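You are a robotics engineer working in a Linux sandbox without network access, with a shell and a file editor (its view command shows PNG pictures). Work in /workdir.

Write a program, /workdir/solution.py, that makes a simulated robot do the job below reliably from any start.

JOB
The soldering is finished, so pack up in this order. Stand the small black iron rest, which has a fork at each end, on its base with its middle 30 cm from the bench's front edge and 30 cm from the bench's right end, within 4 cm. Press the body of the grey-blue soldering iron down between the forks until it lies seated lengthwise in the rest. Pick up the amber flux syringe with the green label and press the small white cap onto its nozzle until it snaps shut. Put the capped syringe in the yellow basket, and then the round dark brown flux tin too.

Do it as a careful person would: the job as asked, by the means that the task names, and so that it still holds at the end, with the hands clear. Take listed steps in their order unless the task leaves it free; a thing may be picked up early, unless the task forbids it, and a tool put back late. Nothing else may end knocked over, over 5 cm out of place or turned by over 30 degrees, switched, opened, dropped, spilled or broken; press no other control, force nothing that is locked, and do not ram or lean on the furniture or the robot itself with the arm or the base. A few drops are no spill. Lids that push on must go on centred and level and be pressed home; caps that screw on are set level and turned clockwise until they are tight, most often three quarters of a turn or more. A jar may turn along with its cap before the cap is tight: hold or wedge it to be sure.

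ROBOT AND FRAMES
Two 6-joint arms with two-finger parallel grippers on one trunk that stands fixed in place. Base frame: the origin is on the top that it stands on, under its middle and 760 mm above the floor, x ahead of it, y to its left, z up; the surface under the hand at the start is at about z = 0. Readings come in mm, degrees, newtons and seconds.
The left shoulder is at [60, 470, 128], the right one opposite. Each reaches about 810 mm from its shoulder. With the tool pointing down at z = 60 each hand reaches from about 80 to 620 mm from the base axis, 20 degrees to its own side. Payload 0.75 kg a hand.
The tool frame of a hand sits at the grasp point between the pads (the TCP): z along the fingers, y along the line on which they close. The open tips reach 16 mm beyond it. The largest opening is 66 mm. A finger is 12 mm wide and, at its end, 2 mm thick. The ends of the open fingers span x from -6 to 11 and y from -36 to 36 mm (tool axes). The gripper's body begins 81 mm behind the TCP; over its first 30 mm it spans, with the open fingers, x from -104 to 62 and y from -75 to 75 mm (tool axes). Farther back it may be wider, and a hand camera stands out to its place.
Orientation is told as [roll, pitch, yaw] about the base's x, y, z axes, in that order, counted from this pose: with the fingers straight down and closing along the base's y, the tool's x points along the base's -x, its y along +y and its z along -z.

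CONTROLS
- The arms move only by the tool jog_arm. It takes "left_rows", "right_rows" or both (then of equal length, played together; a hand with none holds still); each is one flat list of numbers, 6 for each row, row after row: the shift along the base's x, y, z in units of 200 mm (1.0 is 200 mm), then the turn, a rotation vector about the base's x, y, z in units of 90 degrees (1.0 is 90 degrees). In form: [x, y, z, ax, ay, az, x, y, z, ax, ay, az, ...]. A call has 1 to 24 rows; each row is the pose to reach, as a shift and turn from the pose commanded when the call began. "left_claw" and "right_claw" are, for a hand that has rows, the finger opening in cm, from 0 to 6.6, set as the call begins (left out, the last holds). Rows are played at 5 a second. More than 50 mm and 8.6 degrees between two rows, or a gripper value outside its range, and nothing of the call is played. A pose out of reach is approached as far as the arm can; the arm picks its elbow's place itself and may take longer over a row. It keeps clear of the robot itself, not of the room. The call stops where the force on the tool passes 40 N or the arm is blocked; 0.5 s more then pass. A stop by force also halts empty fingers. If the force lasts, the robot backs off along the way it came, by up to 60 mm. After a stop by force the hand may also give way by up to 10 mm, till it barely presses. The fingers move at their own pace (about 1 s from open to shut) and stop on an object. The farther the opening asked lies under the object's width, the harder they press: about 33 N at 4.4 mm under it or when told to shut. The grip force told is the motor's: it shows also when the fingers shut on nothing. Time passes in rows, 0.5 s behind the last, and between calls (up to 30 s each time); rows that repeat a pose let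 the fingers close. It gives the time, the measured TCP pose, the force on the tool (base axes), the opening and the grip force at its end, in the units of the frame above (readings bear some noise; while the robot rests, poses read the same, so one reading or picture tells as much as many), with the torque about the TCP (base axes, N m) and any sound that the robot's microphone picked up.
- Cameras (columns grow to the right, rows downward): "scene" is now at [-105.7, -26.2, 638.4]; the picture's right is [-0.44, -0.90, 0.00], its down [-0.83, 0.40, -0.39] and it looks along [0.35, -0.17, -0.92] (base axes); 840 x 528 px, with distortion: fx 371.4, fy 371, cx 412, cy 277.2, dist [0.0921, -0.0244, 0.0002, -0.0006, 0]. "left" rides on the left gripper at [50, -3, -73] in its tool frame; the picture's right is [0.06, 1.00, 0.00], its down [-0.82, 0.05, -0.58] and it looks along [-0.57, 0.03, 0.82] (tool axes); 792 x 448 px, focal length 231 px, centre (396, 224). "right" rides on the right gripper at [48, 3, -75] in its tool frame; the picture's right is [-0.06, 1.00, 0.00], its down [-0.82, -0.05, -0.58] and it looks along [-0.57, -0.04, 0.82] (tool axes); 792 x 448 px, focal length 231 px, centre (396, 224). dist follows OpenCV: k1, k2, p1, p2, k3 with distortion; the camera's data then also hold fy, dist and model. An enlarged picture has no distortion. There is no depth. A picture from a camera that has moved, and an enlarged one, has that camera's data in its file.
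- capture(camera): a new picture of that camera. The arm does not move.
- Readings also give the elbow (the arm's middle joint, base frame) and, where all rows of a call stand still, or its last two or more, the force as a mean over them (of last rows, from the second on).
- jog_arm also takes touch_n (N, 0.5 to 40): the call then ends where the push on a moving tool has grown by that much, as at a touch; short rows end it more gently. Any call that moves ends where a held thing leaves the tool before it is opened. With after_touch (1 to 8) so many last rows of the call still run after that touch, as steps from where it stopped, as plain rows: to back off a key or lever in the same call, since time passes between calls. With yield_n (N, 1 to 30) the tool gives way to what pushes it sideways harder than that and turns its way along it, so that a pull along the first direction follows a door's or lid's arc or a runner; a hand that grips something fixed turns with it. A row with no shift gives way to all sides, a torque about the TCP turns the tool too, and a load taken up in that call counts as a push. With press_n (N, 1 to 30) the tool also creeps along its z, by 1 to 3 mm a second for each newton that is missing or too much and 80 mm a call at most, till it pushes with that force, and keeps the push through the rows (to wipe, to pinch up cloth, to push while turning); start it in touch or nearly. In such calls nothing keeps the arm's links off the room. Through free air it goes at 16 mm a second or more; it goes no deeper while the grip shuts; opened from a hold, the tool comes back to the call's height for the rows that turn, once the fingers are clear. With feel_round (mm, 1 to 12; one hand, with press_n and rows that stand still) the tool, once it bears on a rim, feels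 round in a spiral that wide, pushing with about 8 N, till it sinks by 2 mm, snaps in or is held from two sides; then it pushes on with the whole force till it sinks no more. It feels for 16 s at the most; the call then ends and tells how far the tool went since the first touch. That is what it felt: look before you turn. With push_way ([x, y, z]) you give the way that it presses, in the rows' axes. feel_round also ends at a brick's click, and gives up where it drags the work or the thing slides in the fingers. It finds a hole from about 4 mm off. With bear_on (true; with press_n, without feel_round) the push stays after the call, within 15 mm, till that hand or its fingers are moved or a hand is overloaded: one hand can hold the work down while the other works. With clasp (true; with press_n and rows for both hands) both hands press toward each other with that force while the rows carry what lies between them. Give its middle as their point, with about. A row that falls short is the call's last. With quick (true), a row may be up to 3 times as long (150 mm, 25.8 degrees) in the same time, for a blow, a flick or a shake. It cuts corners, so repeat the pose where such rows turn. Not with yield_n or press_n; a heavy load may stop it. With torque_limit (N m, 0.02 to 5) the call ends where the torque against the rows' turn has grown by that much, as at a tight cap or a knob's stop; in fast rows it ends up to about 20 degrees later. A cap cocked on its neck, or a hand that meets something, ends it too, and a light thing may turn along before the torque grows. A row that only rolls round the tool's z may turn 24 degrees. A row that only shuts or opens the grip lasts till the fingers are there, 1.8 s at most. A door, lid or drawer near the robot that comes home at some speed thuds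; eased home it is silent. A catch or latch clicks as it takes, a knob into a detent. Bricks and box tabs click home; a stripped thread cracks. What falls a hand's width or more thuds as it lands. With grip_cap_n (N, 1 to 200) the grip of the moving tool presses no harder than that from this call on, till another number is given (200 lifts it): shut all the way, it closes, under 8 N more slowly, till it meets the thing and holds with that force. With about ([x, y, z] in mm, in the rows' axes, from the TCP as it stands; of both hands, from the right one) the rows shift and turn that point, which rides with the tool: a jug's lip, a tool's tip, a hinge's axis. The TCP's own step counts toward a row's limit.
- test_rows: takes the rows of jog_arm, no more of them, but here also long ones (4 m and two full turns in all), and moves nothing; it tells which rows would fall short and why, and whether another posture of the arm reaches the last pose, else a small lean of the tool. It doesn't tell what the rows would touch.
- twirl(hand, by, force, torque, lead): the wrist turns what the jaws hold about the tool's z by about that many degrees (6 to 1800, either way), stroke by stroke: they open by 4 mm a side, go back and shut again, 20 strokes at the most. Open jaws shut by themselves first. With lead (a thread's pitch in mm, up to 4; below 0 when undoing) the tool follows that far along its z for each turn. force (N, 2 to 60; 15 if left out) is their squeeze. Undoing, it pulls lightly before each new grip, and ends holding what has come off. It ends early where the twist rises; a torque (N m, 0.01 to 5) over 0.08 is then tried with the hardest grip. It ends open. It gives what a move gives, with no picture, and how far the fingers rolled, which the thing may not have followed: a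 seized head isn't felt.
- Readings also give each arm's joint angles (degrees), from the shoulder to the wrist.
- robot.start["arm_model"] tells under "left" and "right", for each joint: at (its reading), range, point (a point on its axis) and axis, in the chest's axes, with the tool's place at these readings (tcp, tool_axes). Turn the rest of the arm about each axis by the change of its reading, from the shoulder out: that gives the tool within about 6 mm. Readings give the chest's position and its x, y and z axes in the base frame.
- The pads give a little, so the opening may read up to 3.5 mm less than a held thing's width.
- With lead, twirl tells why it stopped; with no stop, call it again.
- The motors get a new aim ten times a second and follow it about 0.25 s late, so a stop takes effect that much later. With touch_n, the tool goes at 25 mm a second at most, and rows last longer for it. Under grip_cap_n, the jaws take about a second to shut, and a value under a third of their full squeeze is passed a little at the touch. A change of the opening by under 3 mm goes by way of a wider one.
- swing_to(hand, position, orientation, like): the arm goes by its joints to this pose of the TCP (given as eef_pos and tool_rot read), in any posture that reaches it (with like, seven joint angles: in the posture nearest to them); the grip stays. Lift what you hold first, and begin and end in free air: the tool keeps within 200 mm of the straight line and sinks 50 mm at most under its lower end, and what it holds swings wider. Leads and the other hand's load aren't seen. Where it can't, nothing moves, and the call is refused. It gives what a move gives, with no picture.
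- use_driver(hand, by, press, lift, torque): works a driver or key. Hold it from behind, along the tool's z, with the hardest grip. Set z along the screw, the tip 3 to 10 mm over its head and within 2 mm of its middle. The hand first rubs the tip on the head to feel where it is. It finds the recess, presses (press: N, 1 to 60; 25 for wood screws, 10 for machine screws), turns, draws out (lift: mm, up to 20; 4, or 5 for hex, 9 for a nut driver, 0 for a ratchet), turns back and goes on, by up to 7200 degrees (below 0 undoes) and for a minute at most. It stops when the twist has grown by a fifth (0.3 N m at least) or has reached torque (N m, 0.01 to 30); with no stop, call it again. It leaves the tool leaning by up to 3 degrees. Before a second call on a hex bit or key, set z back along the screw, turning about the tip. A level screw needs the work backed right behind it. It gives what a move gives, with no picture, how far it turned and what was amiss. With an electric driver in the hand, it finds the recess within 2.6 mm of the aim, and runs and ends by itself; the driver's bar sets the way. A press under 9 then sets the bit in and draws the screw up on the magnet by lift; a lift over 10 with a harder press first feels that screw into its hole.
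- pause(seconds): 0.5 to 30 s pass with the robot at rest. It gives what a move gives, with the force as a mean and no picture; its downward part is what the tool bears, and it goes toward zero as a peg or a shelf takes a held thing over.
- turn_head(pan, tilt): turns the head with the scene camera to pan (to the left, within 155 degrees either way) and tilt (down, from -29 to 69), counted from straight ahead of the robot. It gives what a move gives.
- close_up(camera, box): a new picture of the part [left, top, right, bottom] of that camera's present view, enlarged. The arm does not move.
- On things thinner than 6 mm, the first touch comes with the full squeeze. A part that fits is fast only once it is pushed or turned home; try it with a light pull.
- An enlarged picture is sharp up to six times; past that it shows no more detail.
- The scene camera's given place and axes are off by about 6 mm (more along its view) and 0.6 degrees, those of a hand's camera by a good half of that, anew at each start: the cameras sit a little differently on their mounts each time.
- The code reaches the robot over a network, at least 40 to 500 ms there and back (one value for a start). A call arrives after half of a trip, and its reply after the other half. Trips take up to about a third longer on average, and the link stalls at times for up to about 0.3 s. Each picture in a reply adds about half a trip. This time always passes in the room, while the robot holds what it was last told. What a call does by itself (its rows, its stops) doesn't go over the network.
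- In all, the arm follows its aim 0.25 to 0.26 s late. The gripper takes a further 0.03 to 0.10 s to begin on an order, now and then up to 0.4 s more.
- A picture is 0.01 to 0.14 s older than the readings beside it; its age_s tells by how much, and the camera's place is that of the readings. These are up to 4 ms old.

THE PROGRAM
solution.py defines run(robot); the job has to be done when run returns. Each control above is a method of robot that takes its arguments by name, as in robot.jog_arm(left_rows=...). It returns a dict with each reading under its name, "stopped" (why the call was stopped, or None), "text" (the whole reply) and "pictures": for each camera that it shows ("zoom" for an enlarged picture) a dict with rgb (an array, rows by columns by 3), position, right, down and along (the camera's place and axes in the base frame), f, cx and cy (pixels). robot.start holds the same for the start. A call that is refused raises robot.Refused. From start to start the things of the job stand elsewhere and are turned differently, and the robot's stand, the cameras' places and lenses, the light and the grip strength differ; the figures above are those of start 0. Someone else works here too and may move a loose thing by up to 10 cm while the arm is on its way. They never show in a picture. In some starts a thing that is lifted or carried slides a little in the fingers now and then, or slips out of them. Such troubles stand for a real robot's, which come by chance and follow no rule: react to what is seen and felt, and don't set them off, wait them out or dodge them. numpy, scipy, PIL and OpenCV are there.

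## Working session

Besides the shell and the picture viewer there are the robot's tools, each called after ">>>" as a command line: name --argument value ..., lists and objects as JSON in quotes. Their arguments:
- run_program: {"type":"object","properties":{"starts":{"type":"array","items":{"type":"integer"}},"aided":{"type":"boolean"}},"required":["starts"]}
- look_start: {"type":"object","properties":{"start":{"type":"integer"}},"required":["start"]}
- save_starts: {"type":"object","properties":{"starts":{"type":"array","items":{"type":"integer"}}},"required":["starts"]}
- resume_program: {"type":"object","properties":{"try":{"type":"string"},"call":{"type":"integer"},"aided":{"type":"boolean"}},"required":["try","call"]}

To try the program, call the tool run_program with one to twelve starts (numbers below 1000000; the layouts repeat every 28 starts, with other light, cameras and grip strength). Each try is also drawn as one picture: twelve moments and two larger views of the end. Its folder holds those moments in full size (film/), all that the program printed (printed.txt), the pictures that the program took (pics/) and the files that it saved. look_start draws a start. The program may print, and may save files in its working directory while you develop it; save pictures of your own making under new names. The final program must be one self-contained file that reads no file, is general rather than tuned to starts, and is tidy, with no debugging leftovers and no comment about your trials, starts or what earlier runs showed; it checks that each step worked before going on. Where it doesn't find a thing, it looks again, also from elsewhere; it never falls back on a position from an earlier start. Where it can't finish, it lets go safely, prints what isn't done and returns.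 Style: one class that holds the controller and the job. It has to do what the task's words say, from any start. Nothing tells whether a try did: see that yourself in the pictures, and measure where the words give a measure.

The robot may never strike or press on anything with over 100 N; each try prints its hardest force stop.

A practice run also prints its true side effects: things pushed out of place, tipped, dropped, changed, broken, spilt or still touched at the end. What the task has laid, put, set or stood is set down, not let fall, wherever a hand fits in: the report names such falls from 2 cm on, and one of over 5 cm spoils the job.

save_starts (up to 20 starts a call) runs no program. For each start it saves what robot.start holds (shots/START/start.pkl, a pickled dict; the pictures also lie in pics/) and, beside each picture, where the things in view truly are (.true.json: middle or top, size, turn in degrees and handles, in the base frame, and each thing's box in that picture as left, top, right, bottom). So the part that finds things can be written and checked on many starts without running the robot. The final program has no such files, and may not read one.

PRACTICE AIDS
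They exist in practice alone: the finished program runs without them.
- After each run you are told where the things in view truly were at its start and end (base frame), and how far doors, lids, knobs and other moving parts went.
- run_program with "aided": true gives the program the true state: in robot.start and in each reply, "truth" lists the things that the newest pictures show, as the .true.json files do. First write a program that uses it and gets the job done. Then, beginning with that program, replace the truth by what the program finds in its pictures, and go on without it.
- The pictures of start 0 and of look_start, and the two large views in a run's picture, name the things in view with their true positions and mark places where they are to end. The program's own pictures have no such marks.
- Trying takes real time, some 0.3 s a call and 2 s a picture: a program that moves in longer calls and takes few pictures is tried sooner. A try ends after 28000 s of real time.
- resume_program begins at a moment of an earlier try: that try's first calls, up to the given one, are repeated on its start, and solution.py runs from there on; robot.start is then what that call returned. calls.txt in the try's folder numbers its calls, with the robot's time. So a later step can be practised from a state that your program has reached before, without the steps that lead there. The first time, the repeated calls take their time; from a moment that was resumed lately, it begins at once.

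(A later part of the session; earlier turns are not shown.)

```bash
cd /workdir; sed -n 160,224p src/p1.py; sed -n 1,25p src/p2.py; cat src/p3.py
```

```text
        wrist = fore @ self.frame((0, 0, FOREARM), (0, joints[4], 0)) @ self.frame(turn=(0, 0, side * joints[5]))
        return fore, wrist @ self.frame(TCP_TO_TIPS + (0, 0, WRIST_TO_TCP))

    def solve(self, hand, pose):
        """Joint angles for a hand pose, with the elbow up; the arm is stretched if it is too far."""
        side = SIDE[hand]
        x, y, z = self.apply(pose, -TCP_TO_TIPS - (0, 0, WRIST_TO_TCP)) - SHOULDER[hand]
        reach, upper = norm((x, y, z)), norm(UPPER_ARM)
        crank = np.arctan2(UPPER_ARM[0], UPPER_ARM[2])
        lift = np.arccos(min(1, (reach ** 2 + upper ** 2 - FOREARM ** 2) / (2 * reach * upper)))
        bend = np.arccos(min(1, (reach ** 2 - upper ** 2 - FOREARM ** 2) / (2 * upper * FOREARM)))
        waist, shoulder, elbow = np.degrees([np.arctan2(y, x), np.arccos(z / reach) - lift - crank, bend + crank])
        rest = inv(self.frame(turn=(0, 0, waist)) @ self.frame(turn=(0, shoulder + elbow, 0))) @ pose
        roll, pitch, twist = np.degrees([np.arctan2(rest[1, 2], rest[0, 2]), np.arccos(np.clip(rest[2, 2], -1, 1)),
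                                         np.arctan2(rest[2, 1], -rest[2, 0])])
        return np.array([side * waist, shoulder, elbow, side * roll, pitch, side * twist])

    def base_error(self, hand, error):
        return self.frame(SHOULDER[hand] + error[6:9], (*error[9:], 0)) @ self.frame(-SHOULDER[hand])

    def motors(self, hand, pose):
        """The joint readings at which a hand truly has a pose."""
        return self.solve(hand, inv(self.base_error(hand, self.arm_error[hand])) @ pose) - self.arm_error[hand][:6]

    def joint_room(self, hand, pose):
        """How much of its usual margin the tightest joint has left at a pose."""
        joints = self.motors(hand, pose)
        return min(((joints - JOINT_LOW) / JOINT_MARGIN).min(), (JOINT_HIGH - joints).min() / JOINT_MARGIN.min())

    def reading(self, hand):
        """The hand's pose as its motors tell it."""
        pose = self.frame(self.state[f'{hand}_eef_pos'])
        pose[:3, :3] = Rotation.from_euler('xyz', self.state[f'{hand}_tool_rot'], degrees=True).as_matrix()
        return pose @ self.frame(turn=(0, 180, 0)) @ self.frame(TCP_TO_TIPS)

    def joints(self, hand):
        return self.solve(hand, self.reading(hand))

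    def correction(self, hand, error):
        """What turns the present readings into true poses, if the arm's model has this error."""
        joints = np.delete(self.state[f'{hand}_joint angles'], 2)
        return self.base_error(hand, error) @ self.links(hand, joints + error[:6])[1] @ inv(self.links(hand, joints)[1])

    def pose(self, hand):
        return self.correction(hand, self.arm_error[hand]) @ self.reading(hand)

    def held(self, hand, name):
        return self.pose(hand) @ self.loads[hand][name]

    def opening(self, hand):
        return self.state[f'{hand}_width']

    def slipped(self, hand):
        """Say if a hand's fingers have shut farther than its load allows."""
        return bool(self.loads[hand]) and self.opening(hand) < self.gripped[hand] - 5.5

    def call(self, control, **arguments):
        """Use a control; keep track of the cap's last sound, and of how far the joints creep toward their commands."""
        commands = {hand: self.joints(hand) + self.lead[hand] for hand in SIDE}
        reply = getattr(self.robot, control)(**arguments)
        self.state.update(reply)
        self.cap_sound = [self.cap_sound, *re.findall('snap|pop', str(reply.get('heard')))][-1]
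        self.lead = {hand: commands[hand] - self.joints(hand) for hand in SIDE}
        return reply

    # ------------------------------------------------------------------ pictures

    def make_view(self, camera, picture):
        """A picture with its lens and with its camera's pose, as told and as corrected."""
        told = self.frame(picture['position'])
        axes = np.column_stack([picture[axis] for axis in ('right', 'down', 'along')])
        told[:3, :3] = Rotation.from_matrix(axes).as_matrix()
        return self.corrected({'camera': camera, 'rgb': np.asarray(picture['rgb'], np.float32), 'told': told,
                               'focal': np.array([picture['f'], picture.get('fy', picture['f'])]),
                               'centre': np.array([picture['cx'], picture['cy']]) - 0.5, 'dist': picture.get('dist')})

    def corrected(self, view):
        """Bring the pose of a camera's newest view up to date with the calibration."""
        camera = view['camera']
        view['pose'] = view['told'] @ self.mount[camera]
        if camera in SIDE:
            view['pose'] = self.correction(camera, self.arm_error[camera]) @ view['pose']
        return view

    def capture(self, camera):
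        return self.make_view(camera, self.call('capture', camera=camera)['pictures'][camera])

    def close_up(self, view, point, radius):
        """An enlarged picture of the ball round a point, by the camera that has just taken the view."""
        middle = self.project(view, point)

    # ------------------------------------------------------------------ finding things

    def likeness(self, view, height, colour):
        """How much every second cell of the map, raised to a height, has a colour: from 0 to 1."""
        cells, hands = self.cells[::2, ::2], self.scenery(*self.places)
        rgb, shown = self.from_above(view, cells, hands)
        wood = self.usual_tones(rgb, self.wood[::2, ::2] & shown)
        rgb, shown = self.from_above(view, cells + (0, 0, height), hands)
        usual, tolerance = COLOURS[colour]
        off = (self.tones(self.blur(rgb, 1.2)) - wood - usual) / tolerance
        return (shown / (1 + np.square(np.square(off)).sum(-1))).astype(np.float32)

    def candidates(self, name, view):
        """Up to five poses on the bench at which the view has the colours of a thing, each with a score."""
        middle, top, radius, least, patches = LOOKS[name]
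        cells = self.cells[::2, ::2]
        reach = int(max(np.hypot(high, half) for _, _, high, half in patches) / 2) + 8
        offsets = 2.0 * np.moveaxis(np.mgrid[-reach:reach + 1, -reach:reach + 1, :1], 0, -1)[:, :, 0]
        yaws = np.arange(0, 360, 360 if name in ROUND else 7.5)
        scores = np.zeros((len(yaws), *cells.shape[:2]), np.float32)
        for colour, low, high, half in patches:
            likeness = self.likeness(view, top, colour)
            for score, yaw in zip(scores, yaws):
                x, y, _ = np.moveaxis(self.apply(self.frame(turn=(0, 0, -yaw)), offsets), -1, 0)
                beyond = norm((np.array([low - x, x - high, abs(y) - half]) + radius).clip(0), axis=0) - radius
                patch, border = abs(beyond + 7) <= 7, abs(beyond - 8) < 5
                score += cv2.filter2D(likeness, -1, patch / patch.sum() - border / border.sum()) / len(patches)
        scores *= (self.apply(inv(self.corner), cells)[..., :2] > 0).all(-1)
        if name == 'cap':
            scores *= self.blur((self.wood | self.bare)[::2, ::2], 8) > 0.3
        found = []
        for _ in range(5):
            turn, i, j = np.unravel_index(scores.argmax(), scores.shape)
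            if scores[turn, i, j] > least:
                found.append((self.frame(cells[i, j] + (0, 0, middle), (0, 0, yaws[turn])), scores[turn, i, j]))
            scores[:, norm(cells - cells[i, j], axis=-1) < 1.5 * reach] = 0
        return found

    def measure(self, name, pose, view, doubt, rise=0, tilt=0):
        """Fit a thing at rest; its place and heading are known to 'doubt', its height to 'rise', its lean to 'tilt'."""
        spread = np.array([(doubt, doubt, rise), (tilt, tilt, 0 if name in ROUND else doubt)]) @ np.square(pose[:3, :3])
        return self.fit(self.shapes[name], pose, [view], spread.ravel(), self.scenery(name))

    def enlarge(self, view, name, pose):
        size = max(norm(part['points'], axis=1).max() for part in self.shapes[name])
        return self.close_up(view, pose[:3, 3], size + 10)

    def measure_any_way(self, name, pose, view, doubt):
        """Fit a thing as it is guessed and end for end, and a cap that has fallen also on its edge or side."""
        guesses = [pose, *(pose @ self.frame((x, 0, 0), (0, 0, 180)) for x in ((0, -12) if name == 'rest' else (0,)))]
        if name == 'cap' and name in self.dropped:
            guesses = [self.frame(pose[:3, 3], (0, 0, yaw)) @ self.frame(turn=(roll - self.rolls[name], 0, 0))
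                       for roll, yaw in [(0, 0), *product((47, 90), TURNS)]]
        return self.best(self.measure(name, guess, view, doubt) for guess in guesses)

    def note_place(self, name, pose):
        """Note a thing's pose; of a lying thing, whichever side is up counts as its top."""
        roll = np.degrees(np.arctan2(pose[2, 1], pose[2, 2])) if abs(pose[2, 0]) < 0.8 else 0
        side = 1 if name == 'syringe' else 90
        roll = side * round(roll / side)
        self.places[name] = pose @ self.frame(turn=(-roll, 0, 0))
        self.roll_shape(name, roll)

    def accept(self, name, view, pose, quality):
        """Say if a fit is good enough; if so, note the thing's place and the view that shows it."""
        if quality > FAR_FIT[name]:
            self.note_place(name, pose)
            self.sightings[name] = view
        return quality > FAR_FIT[name]

    def spot(self, name, view):
        """Say if a new view shows a thing on the bench, and note its place."""
        fits = [(*self.measure_any_way(name, pose, view, 4), score) for pose, score in self.candidates(name, view)
                if all(self.gap(place, parts, pose[None, :3, 3]) > 2 for place, parts in self.scenery(name))]
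        for pose, *_ in sorted(fits, key=lambda found: -found[1] - found[2])[:2]:
            detail = self.enlarge(view, name, pose)
            if self.accept(name, detail, *self.measure_any_way(name, pose, detail, 3)):
                return True
        return False

    def find(self, name):
        return any(self.spot(name, self.look_round(*head)) for head in SEARCH_VIEWS)

    def seek(self, name):
        """Look from the empty hands for a thing that the head has not found."""
        for hand, x in product(SIDE, (100, 300)):
            if name not in self.places and not self.loads[hand]:
                self.travel(hand, self.pointing_down((x, -170 * SIDE[hand], 180), 180 + 60 * SIDE[hand]))
                self.spot(name, self.look(hand))
                self.park(hand)
        self.require(name in self.places, f'the {name} cannot be found')

    def confirm(self, name, pose, least):
        """Say if the head sees a thing at least this well at about a pose, if one is given, and note its place."""
        if pose is None:
            return False
        detail = self.enlarge(self.look_round(*SEARCH_VIEWS[0]), name, pose)
        pose, quality = self.measure(name, pose, detail, 3)
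        return quality > least and self.accept(name, detail, pose, quality)

    def review(self, views):
        """Find anew any loose thing at whose place one of the views shows bare wood."""
        wood = np.max([self.blur(self.likeness(view, 8, 'wood'), 2) for view in views], axis=0)
        for name in [name for name in WIDTH if name in self.places]:
            if wood.flat[norm(self.cells[::2, ::2] - self.places[name][:3, 3], axis=-1).argmin()] > 0.7:
                self.find(name)

    def find_corner(self):
        """The pose of the bench's front right corner, with x leading away from the front edge."""
        wood = self.cells[self.wood]
        white = self.likeness(self.look_round(*SEARCH_VIEWS[0]), 0, 'white') > 0.2
        top = self.cells[self.wood | white.repeat(2, axis=0).repeat(2, axis=1)]
        marks = np.arange(-700, 0, 3)

        def longest_edge(points, yaw):
            counts = np.histogram(points @ self.frame(turn=(0, 0, yaw))[:3, 0], marks)[0]
            rises = counts[2:] - counts[:-2]
            return rises.max(), marks[rises.argmax() + 1], yaw

        _, front, yaw = max(longest_edge(wood, yaw) for yaw in np.arange(-20, 20.1, 0.5))
        _, end, _ = longest_edge(top, yaw + 90)
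        return self.frame(turn=(0, 0, yaw)) @ self.frame((front, end, 0))

    def map_basket(self, views):
        """Points on whatever all views show to lie across the basket's rim, and the area of yellow that they show."""
        level, cells = RIM_HEIGHT + 6, self.apply(inv(self.places['basket']), self.cells[::2, ::2]) * (1, 1, 0)
        beyond = self.outside(self.shapes['basket'][-1], cells + (0, 0, RIM_HEIGHT))
        pile, area = beyond < 45, 0
        for view in views:
            rgb, shown = self.from_above(view, self.cells[::2, ::2] + (0, 0, level), self.scenery(*self.places))
            yellowness = (rgb[..., :2].min(-1) - rgb[..., 2]) * shown * (beyond < 45)
            yellow = yellowness >= 0.5 * np.percentile(yellowness[beyond < 1], 90)
            bench = (self.likeness(view, level, 'wood') + self.likeness(view, level, 'white') > 0.4) & (beyond > 1)
            blocked = ~yellow & ~bench & shown & (beyond < 45)
            labels = cv2.connectedComponents(blocked.astype(np.uint8))[1]
            large = blocked & (np.bincount(labels.ravel())[labels] > 60)
            pile &= ~shown | (cv2.morphologyEx(large.astype(np.uint8), cv2.MORPH_CLOSE, np.ones((5, 5))) > 0)
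            area += 4 * yellow[beyond < 1].sum()
        broad = cv2.morphologyEx(pile.astype(np.uint8), cv2.MORPH_OPEN, np.ones((15, 15))) > 0
        layers = ((pile, RIM_HEIGHT), (pile, (RIM_HEIGHT + PILE_HEIGHT) / 2), (broad, PILE_HEIGHT))
        return np.vstack([cells[mask] + (0, 0, height) for mask, height in layers]), area

    def find_stowed_syringe(self, views):
        """The syringe's pose in the basket: it is bluer than the basket, and redder but for its label."""
        basket, marks = self.places['basket'], np.outer(np.arange(-40, 55, 7.2), (1, 0, 0))
        reds = np.select([abs(marks[:, 0] - 3) < 18, abs(marks[:, 0]) < 36], [-1, 1])
        feet = np.array(list(product(range(-88, 89, 4), range(-32, 33, 4), [12])))
        leans = [self.frame(turn=(0, 0, yaw)) @ self.frame(turn=(0, -rise, 0)) @ self.frame((43, 0, 0))
                 for yaw, rise in product(range(0, 360, 6), range(0, 73, 6))]
        images = [self.blur(view['rgb'], 2.5) + 10 for view in views]
        hues = [np.log(rgb[..., ::2] / rgb[..., 1:2]) for rgb in images]

        def hues_at(points):
            points = self.apply(basket, points)
            return np.array([self.sample(hue, self.project(view, points)) for hue, view in zip(hues, views)])

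        def best_foot(lean):
            points = feet[:, None] + self.apply(lean, marks)
            seen = (hues_at(points) - yellow).clip((-0.25, 0), (0.25, 0.6)).sum(0)
            inside = self.outside(self.shapes['hollow'][0], points[:, -1]) < 0
            near = abs(feet[:, 0] + lean[0, 3] - left_at) < 50
            scores = (inside & near) * (seen[..., 0] @ reds + 0.4 * seen[..., 1].sum(1))
            return basket @ self.frame(feet[scores.argmax()]) @ lean, scores.max()

        left_at = self.stowed['syringe'][0, 3]
        yellow = np.median(hues_at(feet[None, abs(feet[:, 0] - left_at) < 50]), axis=2, keepdims=True)
        guesses = sorted(map(best_foot, leans), key=lambda found: -found[1])[:40]
        screens = [(basket, self.shapes['long walls'])]
        pose, _ = self.best(self.fit(self.shapes['syringe'], guess, views, (2, 2, 2, 0, 3, 3), screens)
                            for guess, _ in guesses)
        return inv(basket) @ pose

    def map_bare(self):
        """The cells of the bench that hold nothing, or just the things of the job."""
        view = self.look_round(*SEARCH_VIEWS[0])
        things = [(pose, self.shapes[name]) for name, pose in self.places.items() if name in WIDTH]
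        covered = self.from_above(view, self.cells)[1] & ~self.from_above(view, self.cells, things)[1]
        bare = cv2.morphologyEx((self.wood | covered).astype(np.uint8), cv2.MORPH_CLOSE, np.ones((15, 15)))
        return bare * (self.apply(inv(self.corner), self.cells)[..., :2] > 20).all(-1)

    def spots(self, radius, near):
        """Points with that much bare bench round them, those near a pose first."""
        spots = self.cells[::25, ::25][cv2.distanceTransform(self.bare, cv2.DIST_L2, 3)[::25, ::25] > radius]
        return spots[norm(spots - near[:3, 3], axis=1).argsort()]
```

```bash
cd /workdir; cat src/p4.py src/p5.py
```

```text
    # ------------------------------------------------------------------ planning

    def obstacles(self, *skip):
        """Points on all but the things and hands to skip."""
        items = self.scenery(*skip)
        for hand in (hand for hand in SIDE if hand not in skip):
            elbow, tips = self.links(hand, self.solve(hand, self.pose(hand)))
            items += [(elbow, self.shapes['forearm']), (tips, self.shapes['wrist'])]
        return np.vstack([self.apply(self.places['basket'], self.pile),
                          *(self.apply(pose, self.skin(parts)) for pose, parts in items)])

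    def hand_shape(self, opening, loads):
        held = [{**part, 'held': True} for name, pose in loads.items() for part in self.moved(pose, self.shapes[name])]
        return [*self.fingers(opening), *self.shapes['wrist'], *held]

    def lowest(self, pose, parts):
        return min(self.apply(pose, part['points'])[:, 2].min() for part in parts)

    def clearance(self, hand, pose, parts, obstacles):
        """The room that a forearm and its hand have at a pose; a fence keeps them before the mast and off the bases."""
        if any(norm(self.step_to(pose, barred)) < 12 for barred in self.barred):
            return 0
        elbow = self.links(hand, self.solve(hand, pose))[0]
        return min(self.lowest(pose, self.shapes['wrist']), self.gap(pose, parts, obstacles),
                   self.gap(pose, [part for part in parts if 'held' not in part], self.fence),
                   *(self.gap(elbow, self.shapes['forearm'], points) for points in (obstacles, self.fence)))

    def easiest(self, options, least=0.1):
        """The choice that leaves joints and hands the most room, early ones preferred; None if all have too little.

        Each option is a choice and its stations; a station is what clearance() takes.
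        """
        best = None
        for choice, stations in options:
            ease = 1
            for hand, pose, *_ in stations:
                if ease > least:
                    ease = min(ease, self.joint_room(hand, pose))
            for station in stations:
                if ease > least:
                    ease = min(ease, self.clearance(*station) / SAFE_GAP)
            if ease > least:
                best, least = choice, ease + 0.1
            if least >= 1:
                break
        return best

    def nearest_first(self, options):
        """Options in the order of how high their first two stations are, and how far joints and loads have to move."""
        poses = {hand: self.pose(hand) for hand in SIDE}
        joints = {hand: self.solve(hand, poses[hand]) for hand in SIDE}

        def effort(hand, pose, *_):
            carried = len(self.loads[hand]) * norm(pose[:3, 3] - poses[hand][:3, 3])
            return norm(self.solve(hand, pose) - joints[hand]) + pose[2, 3] + 0.5 * carried

        return sorted(options, key=lambda option: sum(effort(*station) for station in option[1][:2]))

    @staticmethod
    def eased(count):
        """Shares of a way that takes 'count' steps at full pace, with a gentle start and end."""
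        paces = np.convolve(np.ones(int(count) + 1), (1, 1, 1, 0.3))
        return np.cumsum(paces) / paces.sum()

    def arc(self, hand, start, end):
        """Poses close together on the way from one set of joint angles to another."""
        poses = [self.links(hand, joints)[1] for joints in np.linspace(start, end, 11)]
        steps = np.array([self.step_to(*pair) for pair in zip(poses, poses[1:])])
        count = 10 * max(norm(steps[:, :3], axis=1).max() / 28, norm(steps[:, 3:], axis=1).max() / 6.5)
        return [self.links(hand, start + share * (end - start))[1] for share in self.eased(count)]

    def detours(self, hand, start, end):
        """Ways between two poses, as joint angles: lifted, drawn inward or through chance points; easy ones first."""
        low, high = np.array([JOINT_LOW + 3, JOINT_HIGH - 3]) + self.arm_error[hand][:6]

        def way(lift, pull):
            corners = []
            for pose in (start, end):
                inward = (SHOULDER[hand] - pose[:3, 3])[:2]
                rise = max(0, min(start[2, 3], end[2, 3]) + lift - pose[2, 3])
                corner = self.frame((*inward * pull / norm(inward), rise)) @ pose
                corners.append(self.solve(hand, corner).clip(low, high))
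            return np.array([self.solve(hand, start), *corners, self.solve(hand, end)])

        def bent(joints):
            joints = np.insert(joints, 2, self.random.uniform(joints[1:3].min(0), joints[1:3].max(0)), axis=0)
            for corner, size in zip(joints[1:4], self.random.uniform((0, 0.7, 0), 1)):
                pose = self.stepped(self.links(hand, corner)[1], size * self.random.normal(0, (35, 35, 15, 10, 10, 15)))
                corner[:] = self.solve(hand, pose).clip(low, high)
            return joints

        def effort(joints):
            joints = np.linspace(joints[:-1], joints[1:], 4, axis=1).reshape(-1, 6)
            tips = np.array([self.links(hand, angles)[1][:3, 3] for angles in joints])
            return norm(np.diff(np.hstack([tips, joints]), axis=0), axis=1).sum() + 3 * tips[:, 2].max()

        ways = [way(lift, pull) for lift, pull in product(range(0, 251, 25), (0, 50, 100, 160))]
        yield from ways[:12:4]
        for count in (10, 20, 40):
            yield from sorted(ways + [bent(joints) for joints in ways[4:32] * count], key=effort)

    def route(self, hand, end, parts):
        """The first clear way to a pose, as legs of poses; it may come close to things only near its ends."""
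        start, obstacles = self.pose(hand), self.obstacles(hand)

        def room(pose):
            return min(self.clearance(hand, pose, parts, obstacles), self.lowest(pose, parts))

        def spare(pose):
            needed = min(gap - 2 + 0.15 * norm(pose[:3, 3] - point) for point, gap in ends)
            return room(pose) - min(1.3 * SAFE_GAP, needed)

        ends, best, best_spare = [(pose[:3, 3], room(pose)) for pose in (start, end)], None, -SAFE_GAP
        for way in self.detours(hand, start, end):
            legs = [self.arc(hand, *pair) for pair in zip(way, way[1:]) if not np.allclose(*pair, atol=0.05)]
            least = 0
            for pose in (pose for leg in legs for pose in leg):
                if least > best_spare:
                    least = min(least, spare(pose))
            if least > best_spare:
                best, best_spare = legs, least + 3
            if best_spare >= 0:
                break
        if best is None:
            self.barred.append(end)
        self.require(best is not None, f'the {hand} hand has no clear way')
        return best

    # ------------------------------------------------------------------ moving

    def rows(self, hand, start, aims):
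        """The argument that commands a hand from one set of joint angles through others."""
        first, *ends = (self.links(hand, joints)[1] @ self.frame(-TCP_TO_TIPS) for joints in (start, *aims))
        return {f'{hand}_rows': np.ravel([self.step_to(first, end) / ROW_UNITS for end in ends]).tolist()}

    def in_reach(self, hand, pose):
        """Say if the robot's own checks allow a hand to go to a pose close by."""
        rows = self.rows(hand, self.joints(hand), [self.motors(hand, pose)])
        return 'every row is in reach' in self.robot.test_rows(**rows)['text']

    def drive(self, hand, aims, **options):
        """Command sets of joint angles that lie close together, and wait for the arm."""
        last = self.joints(hand) + self.lead[hand]
        for batch in (aims[first:first + 21] for first in range(0, len(aims), 21)):
            rows = self.rows(hand, last, [*batch, batch[-1], batch[-1]])
            stopped = self.call('jog_arm', **rows, **options)['stopped']
            last = self.joints(hand) if stopped else batch[-1]
            self.lead[hand] = last - self.joints(hand)
            self.require(not stopped, f'the {hand} arm was {stopped}')
            self.require(not self.slipped(hand), f'the load of the {hand} hand has slipped')

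    @staticmethod
    def dead_band(joints):
        """The least and the greatest lead of each joint's command at which friction holds the joint still."""
        shoulder, forearm = np.radians(np.cumsum(joints[1:3]))
        reach = (UPPER_ARM @ (np.cos(shoulder), 0, np.sin(shoulder)) + FOREARM * np.sin(forearm)) / 1000
        sag = np.array([0, 1.25 - 4.3 * reach, 0.1 - 1.4 * reach, 0, 0, 0])
        friction = np.array([0.1, 0.25 + 1.9 * reach, 0.42, 0.22, 0.26, 0.05])
        return sag - friction, sag + friction

    def follow(self, hand, poses):
        """Move through poses that lie close together, leading each joint by its sag and friction."""
        path = np.array([self.motors(hand, pose) for pose in (self.pose(hand), *poses)])
        path += self.joints(hand) - path[0]
        leads = [np.clip(self.lead[hand], *self.dead_band(path[0]))]
        for before, joints in zip(path, path[1:]):
            leads.append(np.clip(leads[-1] + np.clip(12 * (joints - before), -1.3, 1.3), *self.dead_band(joints)))
        self.lead[hand] = leads[0]
        self.drive(hand, path[1:] + leads[1:])
        self.lead[hand] = np.where(np.ptp(path, axis=0) > 0.5, leads[-1], self.lead[hand])

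    def slide(self, hand, end, stride=10):
        """Move straight to a pose."""
        start = self.pose(hand)
        step = self.step_to(start, end)
        count = max(norm(step[:3]) / stride, norm(step[3:]) / 4)
        self.follow(hand, [self.stepped(start, share * step) for share in self.eased(count)])

    def settle(self, hand, pose, tolerance=1.0):
        """Move straight to a pose, and make up for what the soft joints leave undone unless the hand is resisted."""
        for _ in range(4):
            error = self.step_to(self.pose(hand), pose)
            if norm(error[:3] / tolerance) < 1 and norm(error[3:]) < 2:
                return
            self.slide(hand, pose)
            arrived = norm(self.step_to(self.pose(hand), pose)[:3]) < 13
            if not arrived:
                self.barred.append(pose)
            self.require(arrived, f'the {hand} hand is held up')
            if norm(self.state[f'{hand}_wrist_force']) > 20:
                self.ease_off(hand)
                return

    def push_lead(self, hand, force):
        """How far the commands have to lead the joints for a hand to press straight down with this many newtons."""
        joints = self.joints(hand)
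        heights = np.array([self.links(hand, joints + turn)[1][2, 3] for turn in np.eye(7, 6) * 0.1])
        return force * (heights[-1] - heights[:-1]) / np.radians(0.1) / 1000 / STIFFNESS

    def ease_off(self, hand):
        joints = self.joints(hand)
        self.drive(hand, joints + np.linspace(self.lead[hand], np.mean(self.dead_band(joints), axis=0), 4)[1:])

    def press(self, hand, force):
        """Press straight down on what the hand or its load touches, and ease off."""
        start = self.joints(hand) + self.lead[hand]
        self.drive(hand, np.linspace(start, start + self.push_lead(hand, force), 6)[1:])
        self.ease_off(hand)

    def feel(self, hand, force, **options):
        """Let the hand creep down till it presses with this force, and ease off."""
        if self.call('jog_arm', **{f'{hand}_rows': [0] * 36}, press_n=force, **options)['stopped']:
            self.lead[hand] = np.zeros(6)
        else:
            self.lead[hand] = self.push_lead(hand, force)
            self.ease_off(hand)

    def travel(self, hand, pose):
        """Move by a clear way to a pose, which is where the hand returns to after any trouble close by."""
        self.retreat.pop(hand, None)
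        for leg in self.route(hand, pose, self.hand_shape(self.opening(hand), self.loads[hand])):
            self.follow(hand, leg)
        self.retreat[hand] = pose

    def back_off(self, hand, pose):
        self.retreat.pop(hand, None)
        self.slide(hand, pose)

    def set_claw(self, hand, opening):
        self.drive(hand, [self.joints(hand) + self.lead[hand]], **{f'{hand}_claw': min(opening, 66) / 10})

    def park(self, hand):
        """Take a hand out of the way of the other and of the head camera; a load stays low over the bare bench."""
        pose = self.pointing_down(SHOULDER[hand] + (170, 110 * SIDE[hand], 50), 180 + 33 * SIDE[hand])
        if self.loads[hand]:
            parts, obstacles = self.hand_shape(self.opening(hand), self.loads[hand]), self.obstacles(hand)
            other_base = SHOULDER[hand] * (1, -1, 0)
            spots = sorted(self.spots(25, self.pose(hand)), key=lambda spot: -min(norm(spot - other_base), 830))
            height = CARRY - self.lowest(self.pointing_down((0, 0, 0), 0), parts)
            poses = (self.pointing_down(spot + (0, 0, height), 120 * SIDE[hand] + turn)
                     for spot in spots for turn in TURNS[:13])
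            pose = self.easiest((pose, [(hand, pose, parts, obstacles)]) for pose in poses)
            self.require(pose is not None, f'there is no room for the {hand} hand to wait')
        if norm(self.step_to(self.pose(hand), pose)) > SAFE_GAP:
            self.travel(hand, pose)

    @staticmethod
    def require(condition, trouble):
        if not condition:
            raise RuntimeError(trouble)

    # ------------------------------------------------------------------ picking up and setting down

    def grips(self, name, pitches=(0, 7, -7, 15, -15), leans=(0,), shifts=(0,), lifts=(0,)):
        """Hand poses in a thing's own frame that take it off the bench; they pitch about their closing line."""
        xs, z, yaws = GRIPS[name]
        yaws = [yaw for yaw in yaws if yaw % 90 == 0 or self.rolls[name] % 180 == 0]
        return [self.pointing_down((x + shift, 0, z + lift), yaw, pitch) @ self.frame(turn=(lean, 0, 0))
                for lean, lift, pitch, shift, x, yaw in product(leans, lifts, pitches, shifts, xs, yaws)]

    def over_grip(self, name, grip, height=0):
        """The hand's pose that high over a grip on a thing, such that the open fingers stay off the bench."""
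        pose, bench = self.places[name] @ grip, np.clip(self.lowest(self.places[name], self.shapes[name]), 0, 3)
        return self.raised(pose, height + max(0, bench + 1.2 - self.lowest(pose, self.fingers(OPENING[name]))))

    def stations(self, hand, name, loads, *skip):
        """A function that gives the stations of a hand that comes down to a pose to take or leave a thing."""
        obstacles, parts = self.obstacles(hand, name, *skip), self.hand_shape(OPENING[name], loads)
        return lambda pose: [(hand, self.raised(pose, height), parts, obstacles) for height in (0, HOVER)]

    def choose_grip(self, hand, name, grips, least=0.1, skip=()):
        stations = self.stations(hand, name, {}, *skip, *(each for each in SIDE if not self.loads[each]))
        return self.easiest(((grip, stations(self.over_grip(name, grip))) for grip in grips), least)

    def measure_fallen(self, name, view):
        """Fit a thing that may lie on its side, or on another thing; the view in which it was found helps with that."""
        pose, sighting = self.places[name], self.sightings.pop(name)
        if name == 'cap':
            return self.measure_any_way(name, pose, self.enlarge(view, name, pose), 3)
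        if self.gap(pose, self.shapes[name], self.obstacles(name, *SIDE)) > 3:
            turned = pose @ self.frame(turn=(90, 0, 0))
            return self.measure(name, self.raised(turned, -self.lowest(turned, self.shapes[name])), view, 3)
        ray = (sighting['pose'] - pose)[:3, 3]
        rolls = {'iron': (0, 30, -30, 60, -60, 90), 'syringe': (0, 90)}.get(name, (0, 15, -15))
        guesses = [self.frame(ray * height / ray[2]) @ pose @ self.frame(turn=(0, pitch, 0))
                   @ self.frame(turn=(roll, 0, 0))
                   for height, pitch, roll in product((2, 10, 18, 26), (0, 10, -10), rolls)]
        for spread in ((3, 3, 3, 8, 4, 4), (2, 2, 2, 4, 2, 2)):
            fits = [self.fit(self.shapes[name], guess, [sighting, view], spread, self.scenery(*self.places))
                    for guess in guesses]
            guesses = [pose for pose, _ in sorted(fits, key=lambda found: -found[1])[:5]]
        pose, quality = self.fit(self.shapes[name], guesses[0], [view], np.ones(6), self.scenery(name))
        return pose, quality * (self.lowest(pose, self.shapes[name]) > -4)

    def remeasure(self, name, view):
        """Measure a thing from close by, and see that it is still there; if the cap is not, it may have tumbled."""
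        rise = 1 if view['placed'] and name != 'rest' else 3
        pose, quality = self.measure(name, self.places[name], view, 3, rise, 0.3)
        if name in self.sightings and name in WIDTH and (quality < NEAR_FIT[name] + 0.1 or name in self.dropped):
            fallen, better = self.measure_fallen(name, view)
            pose, quality = self.best([(pose, quality), (fallen, better + (0.05 if name in self.dropped else -0.05))])
        if name == 'cap' and quality <= NEAR_FIT[name]:
            self.dropped.add(name)
        self.require(quality > NEAR_FIT[name], f'the {name} is not where it was')
        self.sightings.pop(name, None)
        self.note_place(name, pose)

    def measure_load(self, name, view):
        """Measure a load, which may have slid or pivoted, in the hand that took the view; say if that worked."""
        hand = view['camera']
        pose, screens = self.pose(hand), self.scenery(name)
        parts = self.moved(self.loads[hand][name], self.shapes[name])
        spread, slips = (3, 1.5, 2, 2, 4, 2), product((0, -7, 7), (0, 4), (0, -15, 15))
        if name == 'cap':
            spread, slips = (2, 1.5, 1, 0, 0, 0), [(0, 0, 0)]
        fits = [self.fit(parts, pose @ self.frame((x, 0, z), (0, turn, 0)), [view], spread, screens)
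                for x, z, turn in slips]
        slid, better = self.best(fits)
        seen, quality = self.best([fits[0], (slid, better - 0.1)])
        if quality > 0.35:
            self.loads[hand][name] = inv(pose) @ seen @ self.loads[hand][name]
        return quality > 0.35

    def check_load(self, name, view):
        self.require(self.measure_load(name, view), f'the {name} is not in the hand as it was')

    def grasp(self, hand, width):
        """Shut the fingers; unless they meet something of about this width, open them again."""
        opening = self.opening(hand)
        self.set_claw(hand, 0)
        self.gripped[hand] = width
        holding = abs(self.opening(hand) - width) < 5.5
        if not holding:
            self.set_claw(hand, opening)
        self.require(holding, f'the {hand} hand missed its grip')

    def approach(self, hand, name, grip, height):
        """Bring a hand that high over a grip, with an idle hand out of its way, and measure the thing from there."""
        for other in SIDE:
            if other != hand and not self.loads[other]:
                self.park(other)
        self.set_claw(hand, OPENING[name])
        self.travel(hand, self.over_grip(name, grip, height))
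        self.remeasure(name, self.look(hand))

    def pick(self, hand, name, grip):
        self.approach(hand, name, grip, HOVER)
        self.settle(hand, self.over_grip(name, grip, CARRY), 2.5)
        self.remeasure(name, self.look(hand))
        self.settle(hand, self.over_grip(name, grip), (2, 2, 0.9))
        self.grasp(hand, WIDTH[name])
        self.loads[hand][name] = inv(self.pose(hand)) @ self.places.pop(name)
        self.dropped.discard(name)
        self.slide(hand, self.raised(self.pose(hand), CARRY))
        if name == 'iron':
            self.roll_shape(name, 90 * (self.opening(hand) < IRON_HEIGHT + 0.7) - self.rolls[name])
        view = self.look(hand)
        self.check_load(name, view)
        self.review([view, self.look_round(*SEARCH_VIEWS[0])])

    def aim(self, hand, name, goal, height=0):
        """The pose at which a hand holds its load that high over a goal."""
        return self.raised(goal, height) @ inv(self.loads[hand][name])

    def set_down(self, hand, name, goal):
        """Carry a load to a pose on the bench and let it touch there; by feel, if the load cannot be measured."""
        self.travel(hand, self.aim(hand, name, goal, CARRY))
        if self.measure_load(name, self.look(hand)):
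            self.settle(hand, self.aim(hand, name, goal, 8), 3)
            self.slide(hand, self.aim(hand, name, goal, -1), 4)
            self.press(hand, 2)
        else:
            self.feel(hand, 2, push_way=[0, 0, -1])

    def let_go(self, hand, name, sink=0):
        """Open the hand, lift it off its load, which has that far to sink, and see that the load stays."""
        self.places[name] = self.raised(self.held(hand, name), -sink)
        self.loads[hand].clear()
        self.set_claw(hand, OPENING[name])
        self.back_off(hand, self.raised(self.pose(hand), HOVER))
        self.remeasure(name, self.look(hand))

    def lay_aside(self, hand, taker='right', grips=()):
        """Lay what a hand holds on a free spot near by, where the taker can use one of the grips, if any are given."""
        for name in list(self.loads[hand]):
            own, takers = self.stations(hand, name, self.loads[hand]), self.stations(taker, name, {}, hand)
            upright = self.pointing_down((0, 0, 0), self.heading(self.pose(hand)))
            heading = self.heading(upright @ self.loads[hand][name])
            sink = 0 if name == 'cap' else 2
            goals = (self.frame(spot + (0, 0, LOOKS[name][0] + sink + 1), (0, 0, heading + turn))
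                     for spot in self.spots(50, self.pose(hand)) for turn in TURNS[:13])
            goal = self.easiest((goal, own(self.aim(hand, name, goal)) + further)
                                for goal in goals for further in [takers(goal @ grip) for grip in grips] or [[]])
            self.require(goal is not None, f'there is no room to lay the {name} down')
            self.set_down(hand, name, goal)
            self.let_go(hand, name, sink)
            self.park(hand)

    def take(self, hand, name, grips):
        self.make_handy(hand, name, grips)
        grip = self.choose_grip(hand, name, grips)
        self.require(grip is not None, f'there is no way to take the {name}')
        self.pick(hand, name, grip)

    def spare_grip(self, name):
        """A free hand and a grip with which it can move a thing, at worst brushing the job's other things; or None."""
        grips = self.grips(name, TURNS[:7], *SPARE_GRIPS[name])
        for skip, hand in product(((), WIDTH), (hand for hand in SIDE if not self.loads[hand])):
            grip = self.choose_grip(hand, name, grips, 0.2, skip)
            if grip is not None:
                return hand, name, grip
        return None

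    def make_handy(self, taker, name, grips):
        """Find a thing, see from above how it lies if it fell, and move it if the taker lacks room for the grips."""
        self.seek(name)
        if name in self.dropped and name in self.sightings and (spare := self.spare_grip(name)):
            self.approach(*spare, HOVER + CARRY)
        if self.choose_grip(taker, name, grips, 0.4) is None and (spare := self.spare_grip(name)):
            self.pick(*spare)
            self.lay_aside(spare[0], taker, [grip for grip in grips if np.isclose(grip[2, 2], grips[0][2, 2])])

    def hand_over(self, name, grips, width):
        """Pass a thing from the right hand to the left, which takes it across that width with one of the grips."""
        giver, laden = self.hand_shape(OPENING[name], {}), self.hand_shape(OPENING[name], self.loads['right'])
        taker, obstacles, pairs = self.hand_shape(width + PLAY, {}), self.obstacles(*SIDE), []
        for grip in grips:
            other = self.loads['right'][name] @ grip
            if self.gap(other, taker, self.skin(giver)) > SAFE_GAP / 2:
                between = np.eye(4)
                turn, _ = Rotation.align_vectors([(0, 0, 1), other[:3, 2]], [(1, 0, 1), (-1, 0, 1)])
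                between[:3, :3] = turn.as_matrix()
                pairs.append((grip, inv(between), inv(between) @ other))

        def options():
            spots = self.spots(40, self.frame((150, 0, 0)))[:150:2]
            for height, spot, yaw in product((40, 70, 100, 150), spots, range(0, 181, 20)):
                middle = self.pointing_down(spot + (0, 0, height), yaw)
                for grip, right, left in ((grip, middle @ right, middle @ left) for grip, right, left in pairs):
                    yield (grip, right), [('left', left, taker, obstacles), ('right', right, laden, obstacles),
                                          ('left', self.backed(left), taker, obstacles),
                                          ('right', self.backed(right), giver, obstacles)]

        plan = self.easiest(self.nearest_first(options()))
        self.require(plan, f'there is no room to hand the {name} over')
        grip, pose = plan
        self.set_claw('left', width + PLAY)
        self.travel('right', pose)
        self.travel('left', self.backed(self.held('right', name) @ grip))
        self.check_load(name, self.look('right'))
        self.look('left')
        self.settle('left', self.held('right', name) @ grip, 1.5)
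        self.grasp('left', width)
        self.loads['left'][name] = inv(grip)
        self.loads['right'].clear()
        self.set_claw('right', OPENING[name])
        self.back_off('right', self.backed(self.pose('right')))
        self.park('right')
```

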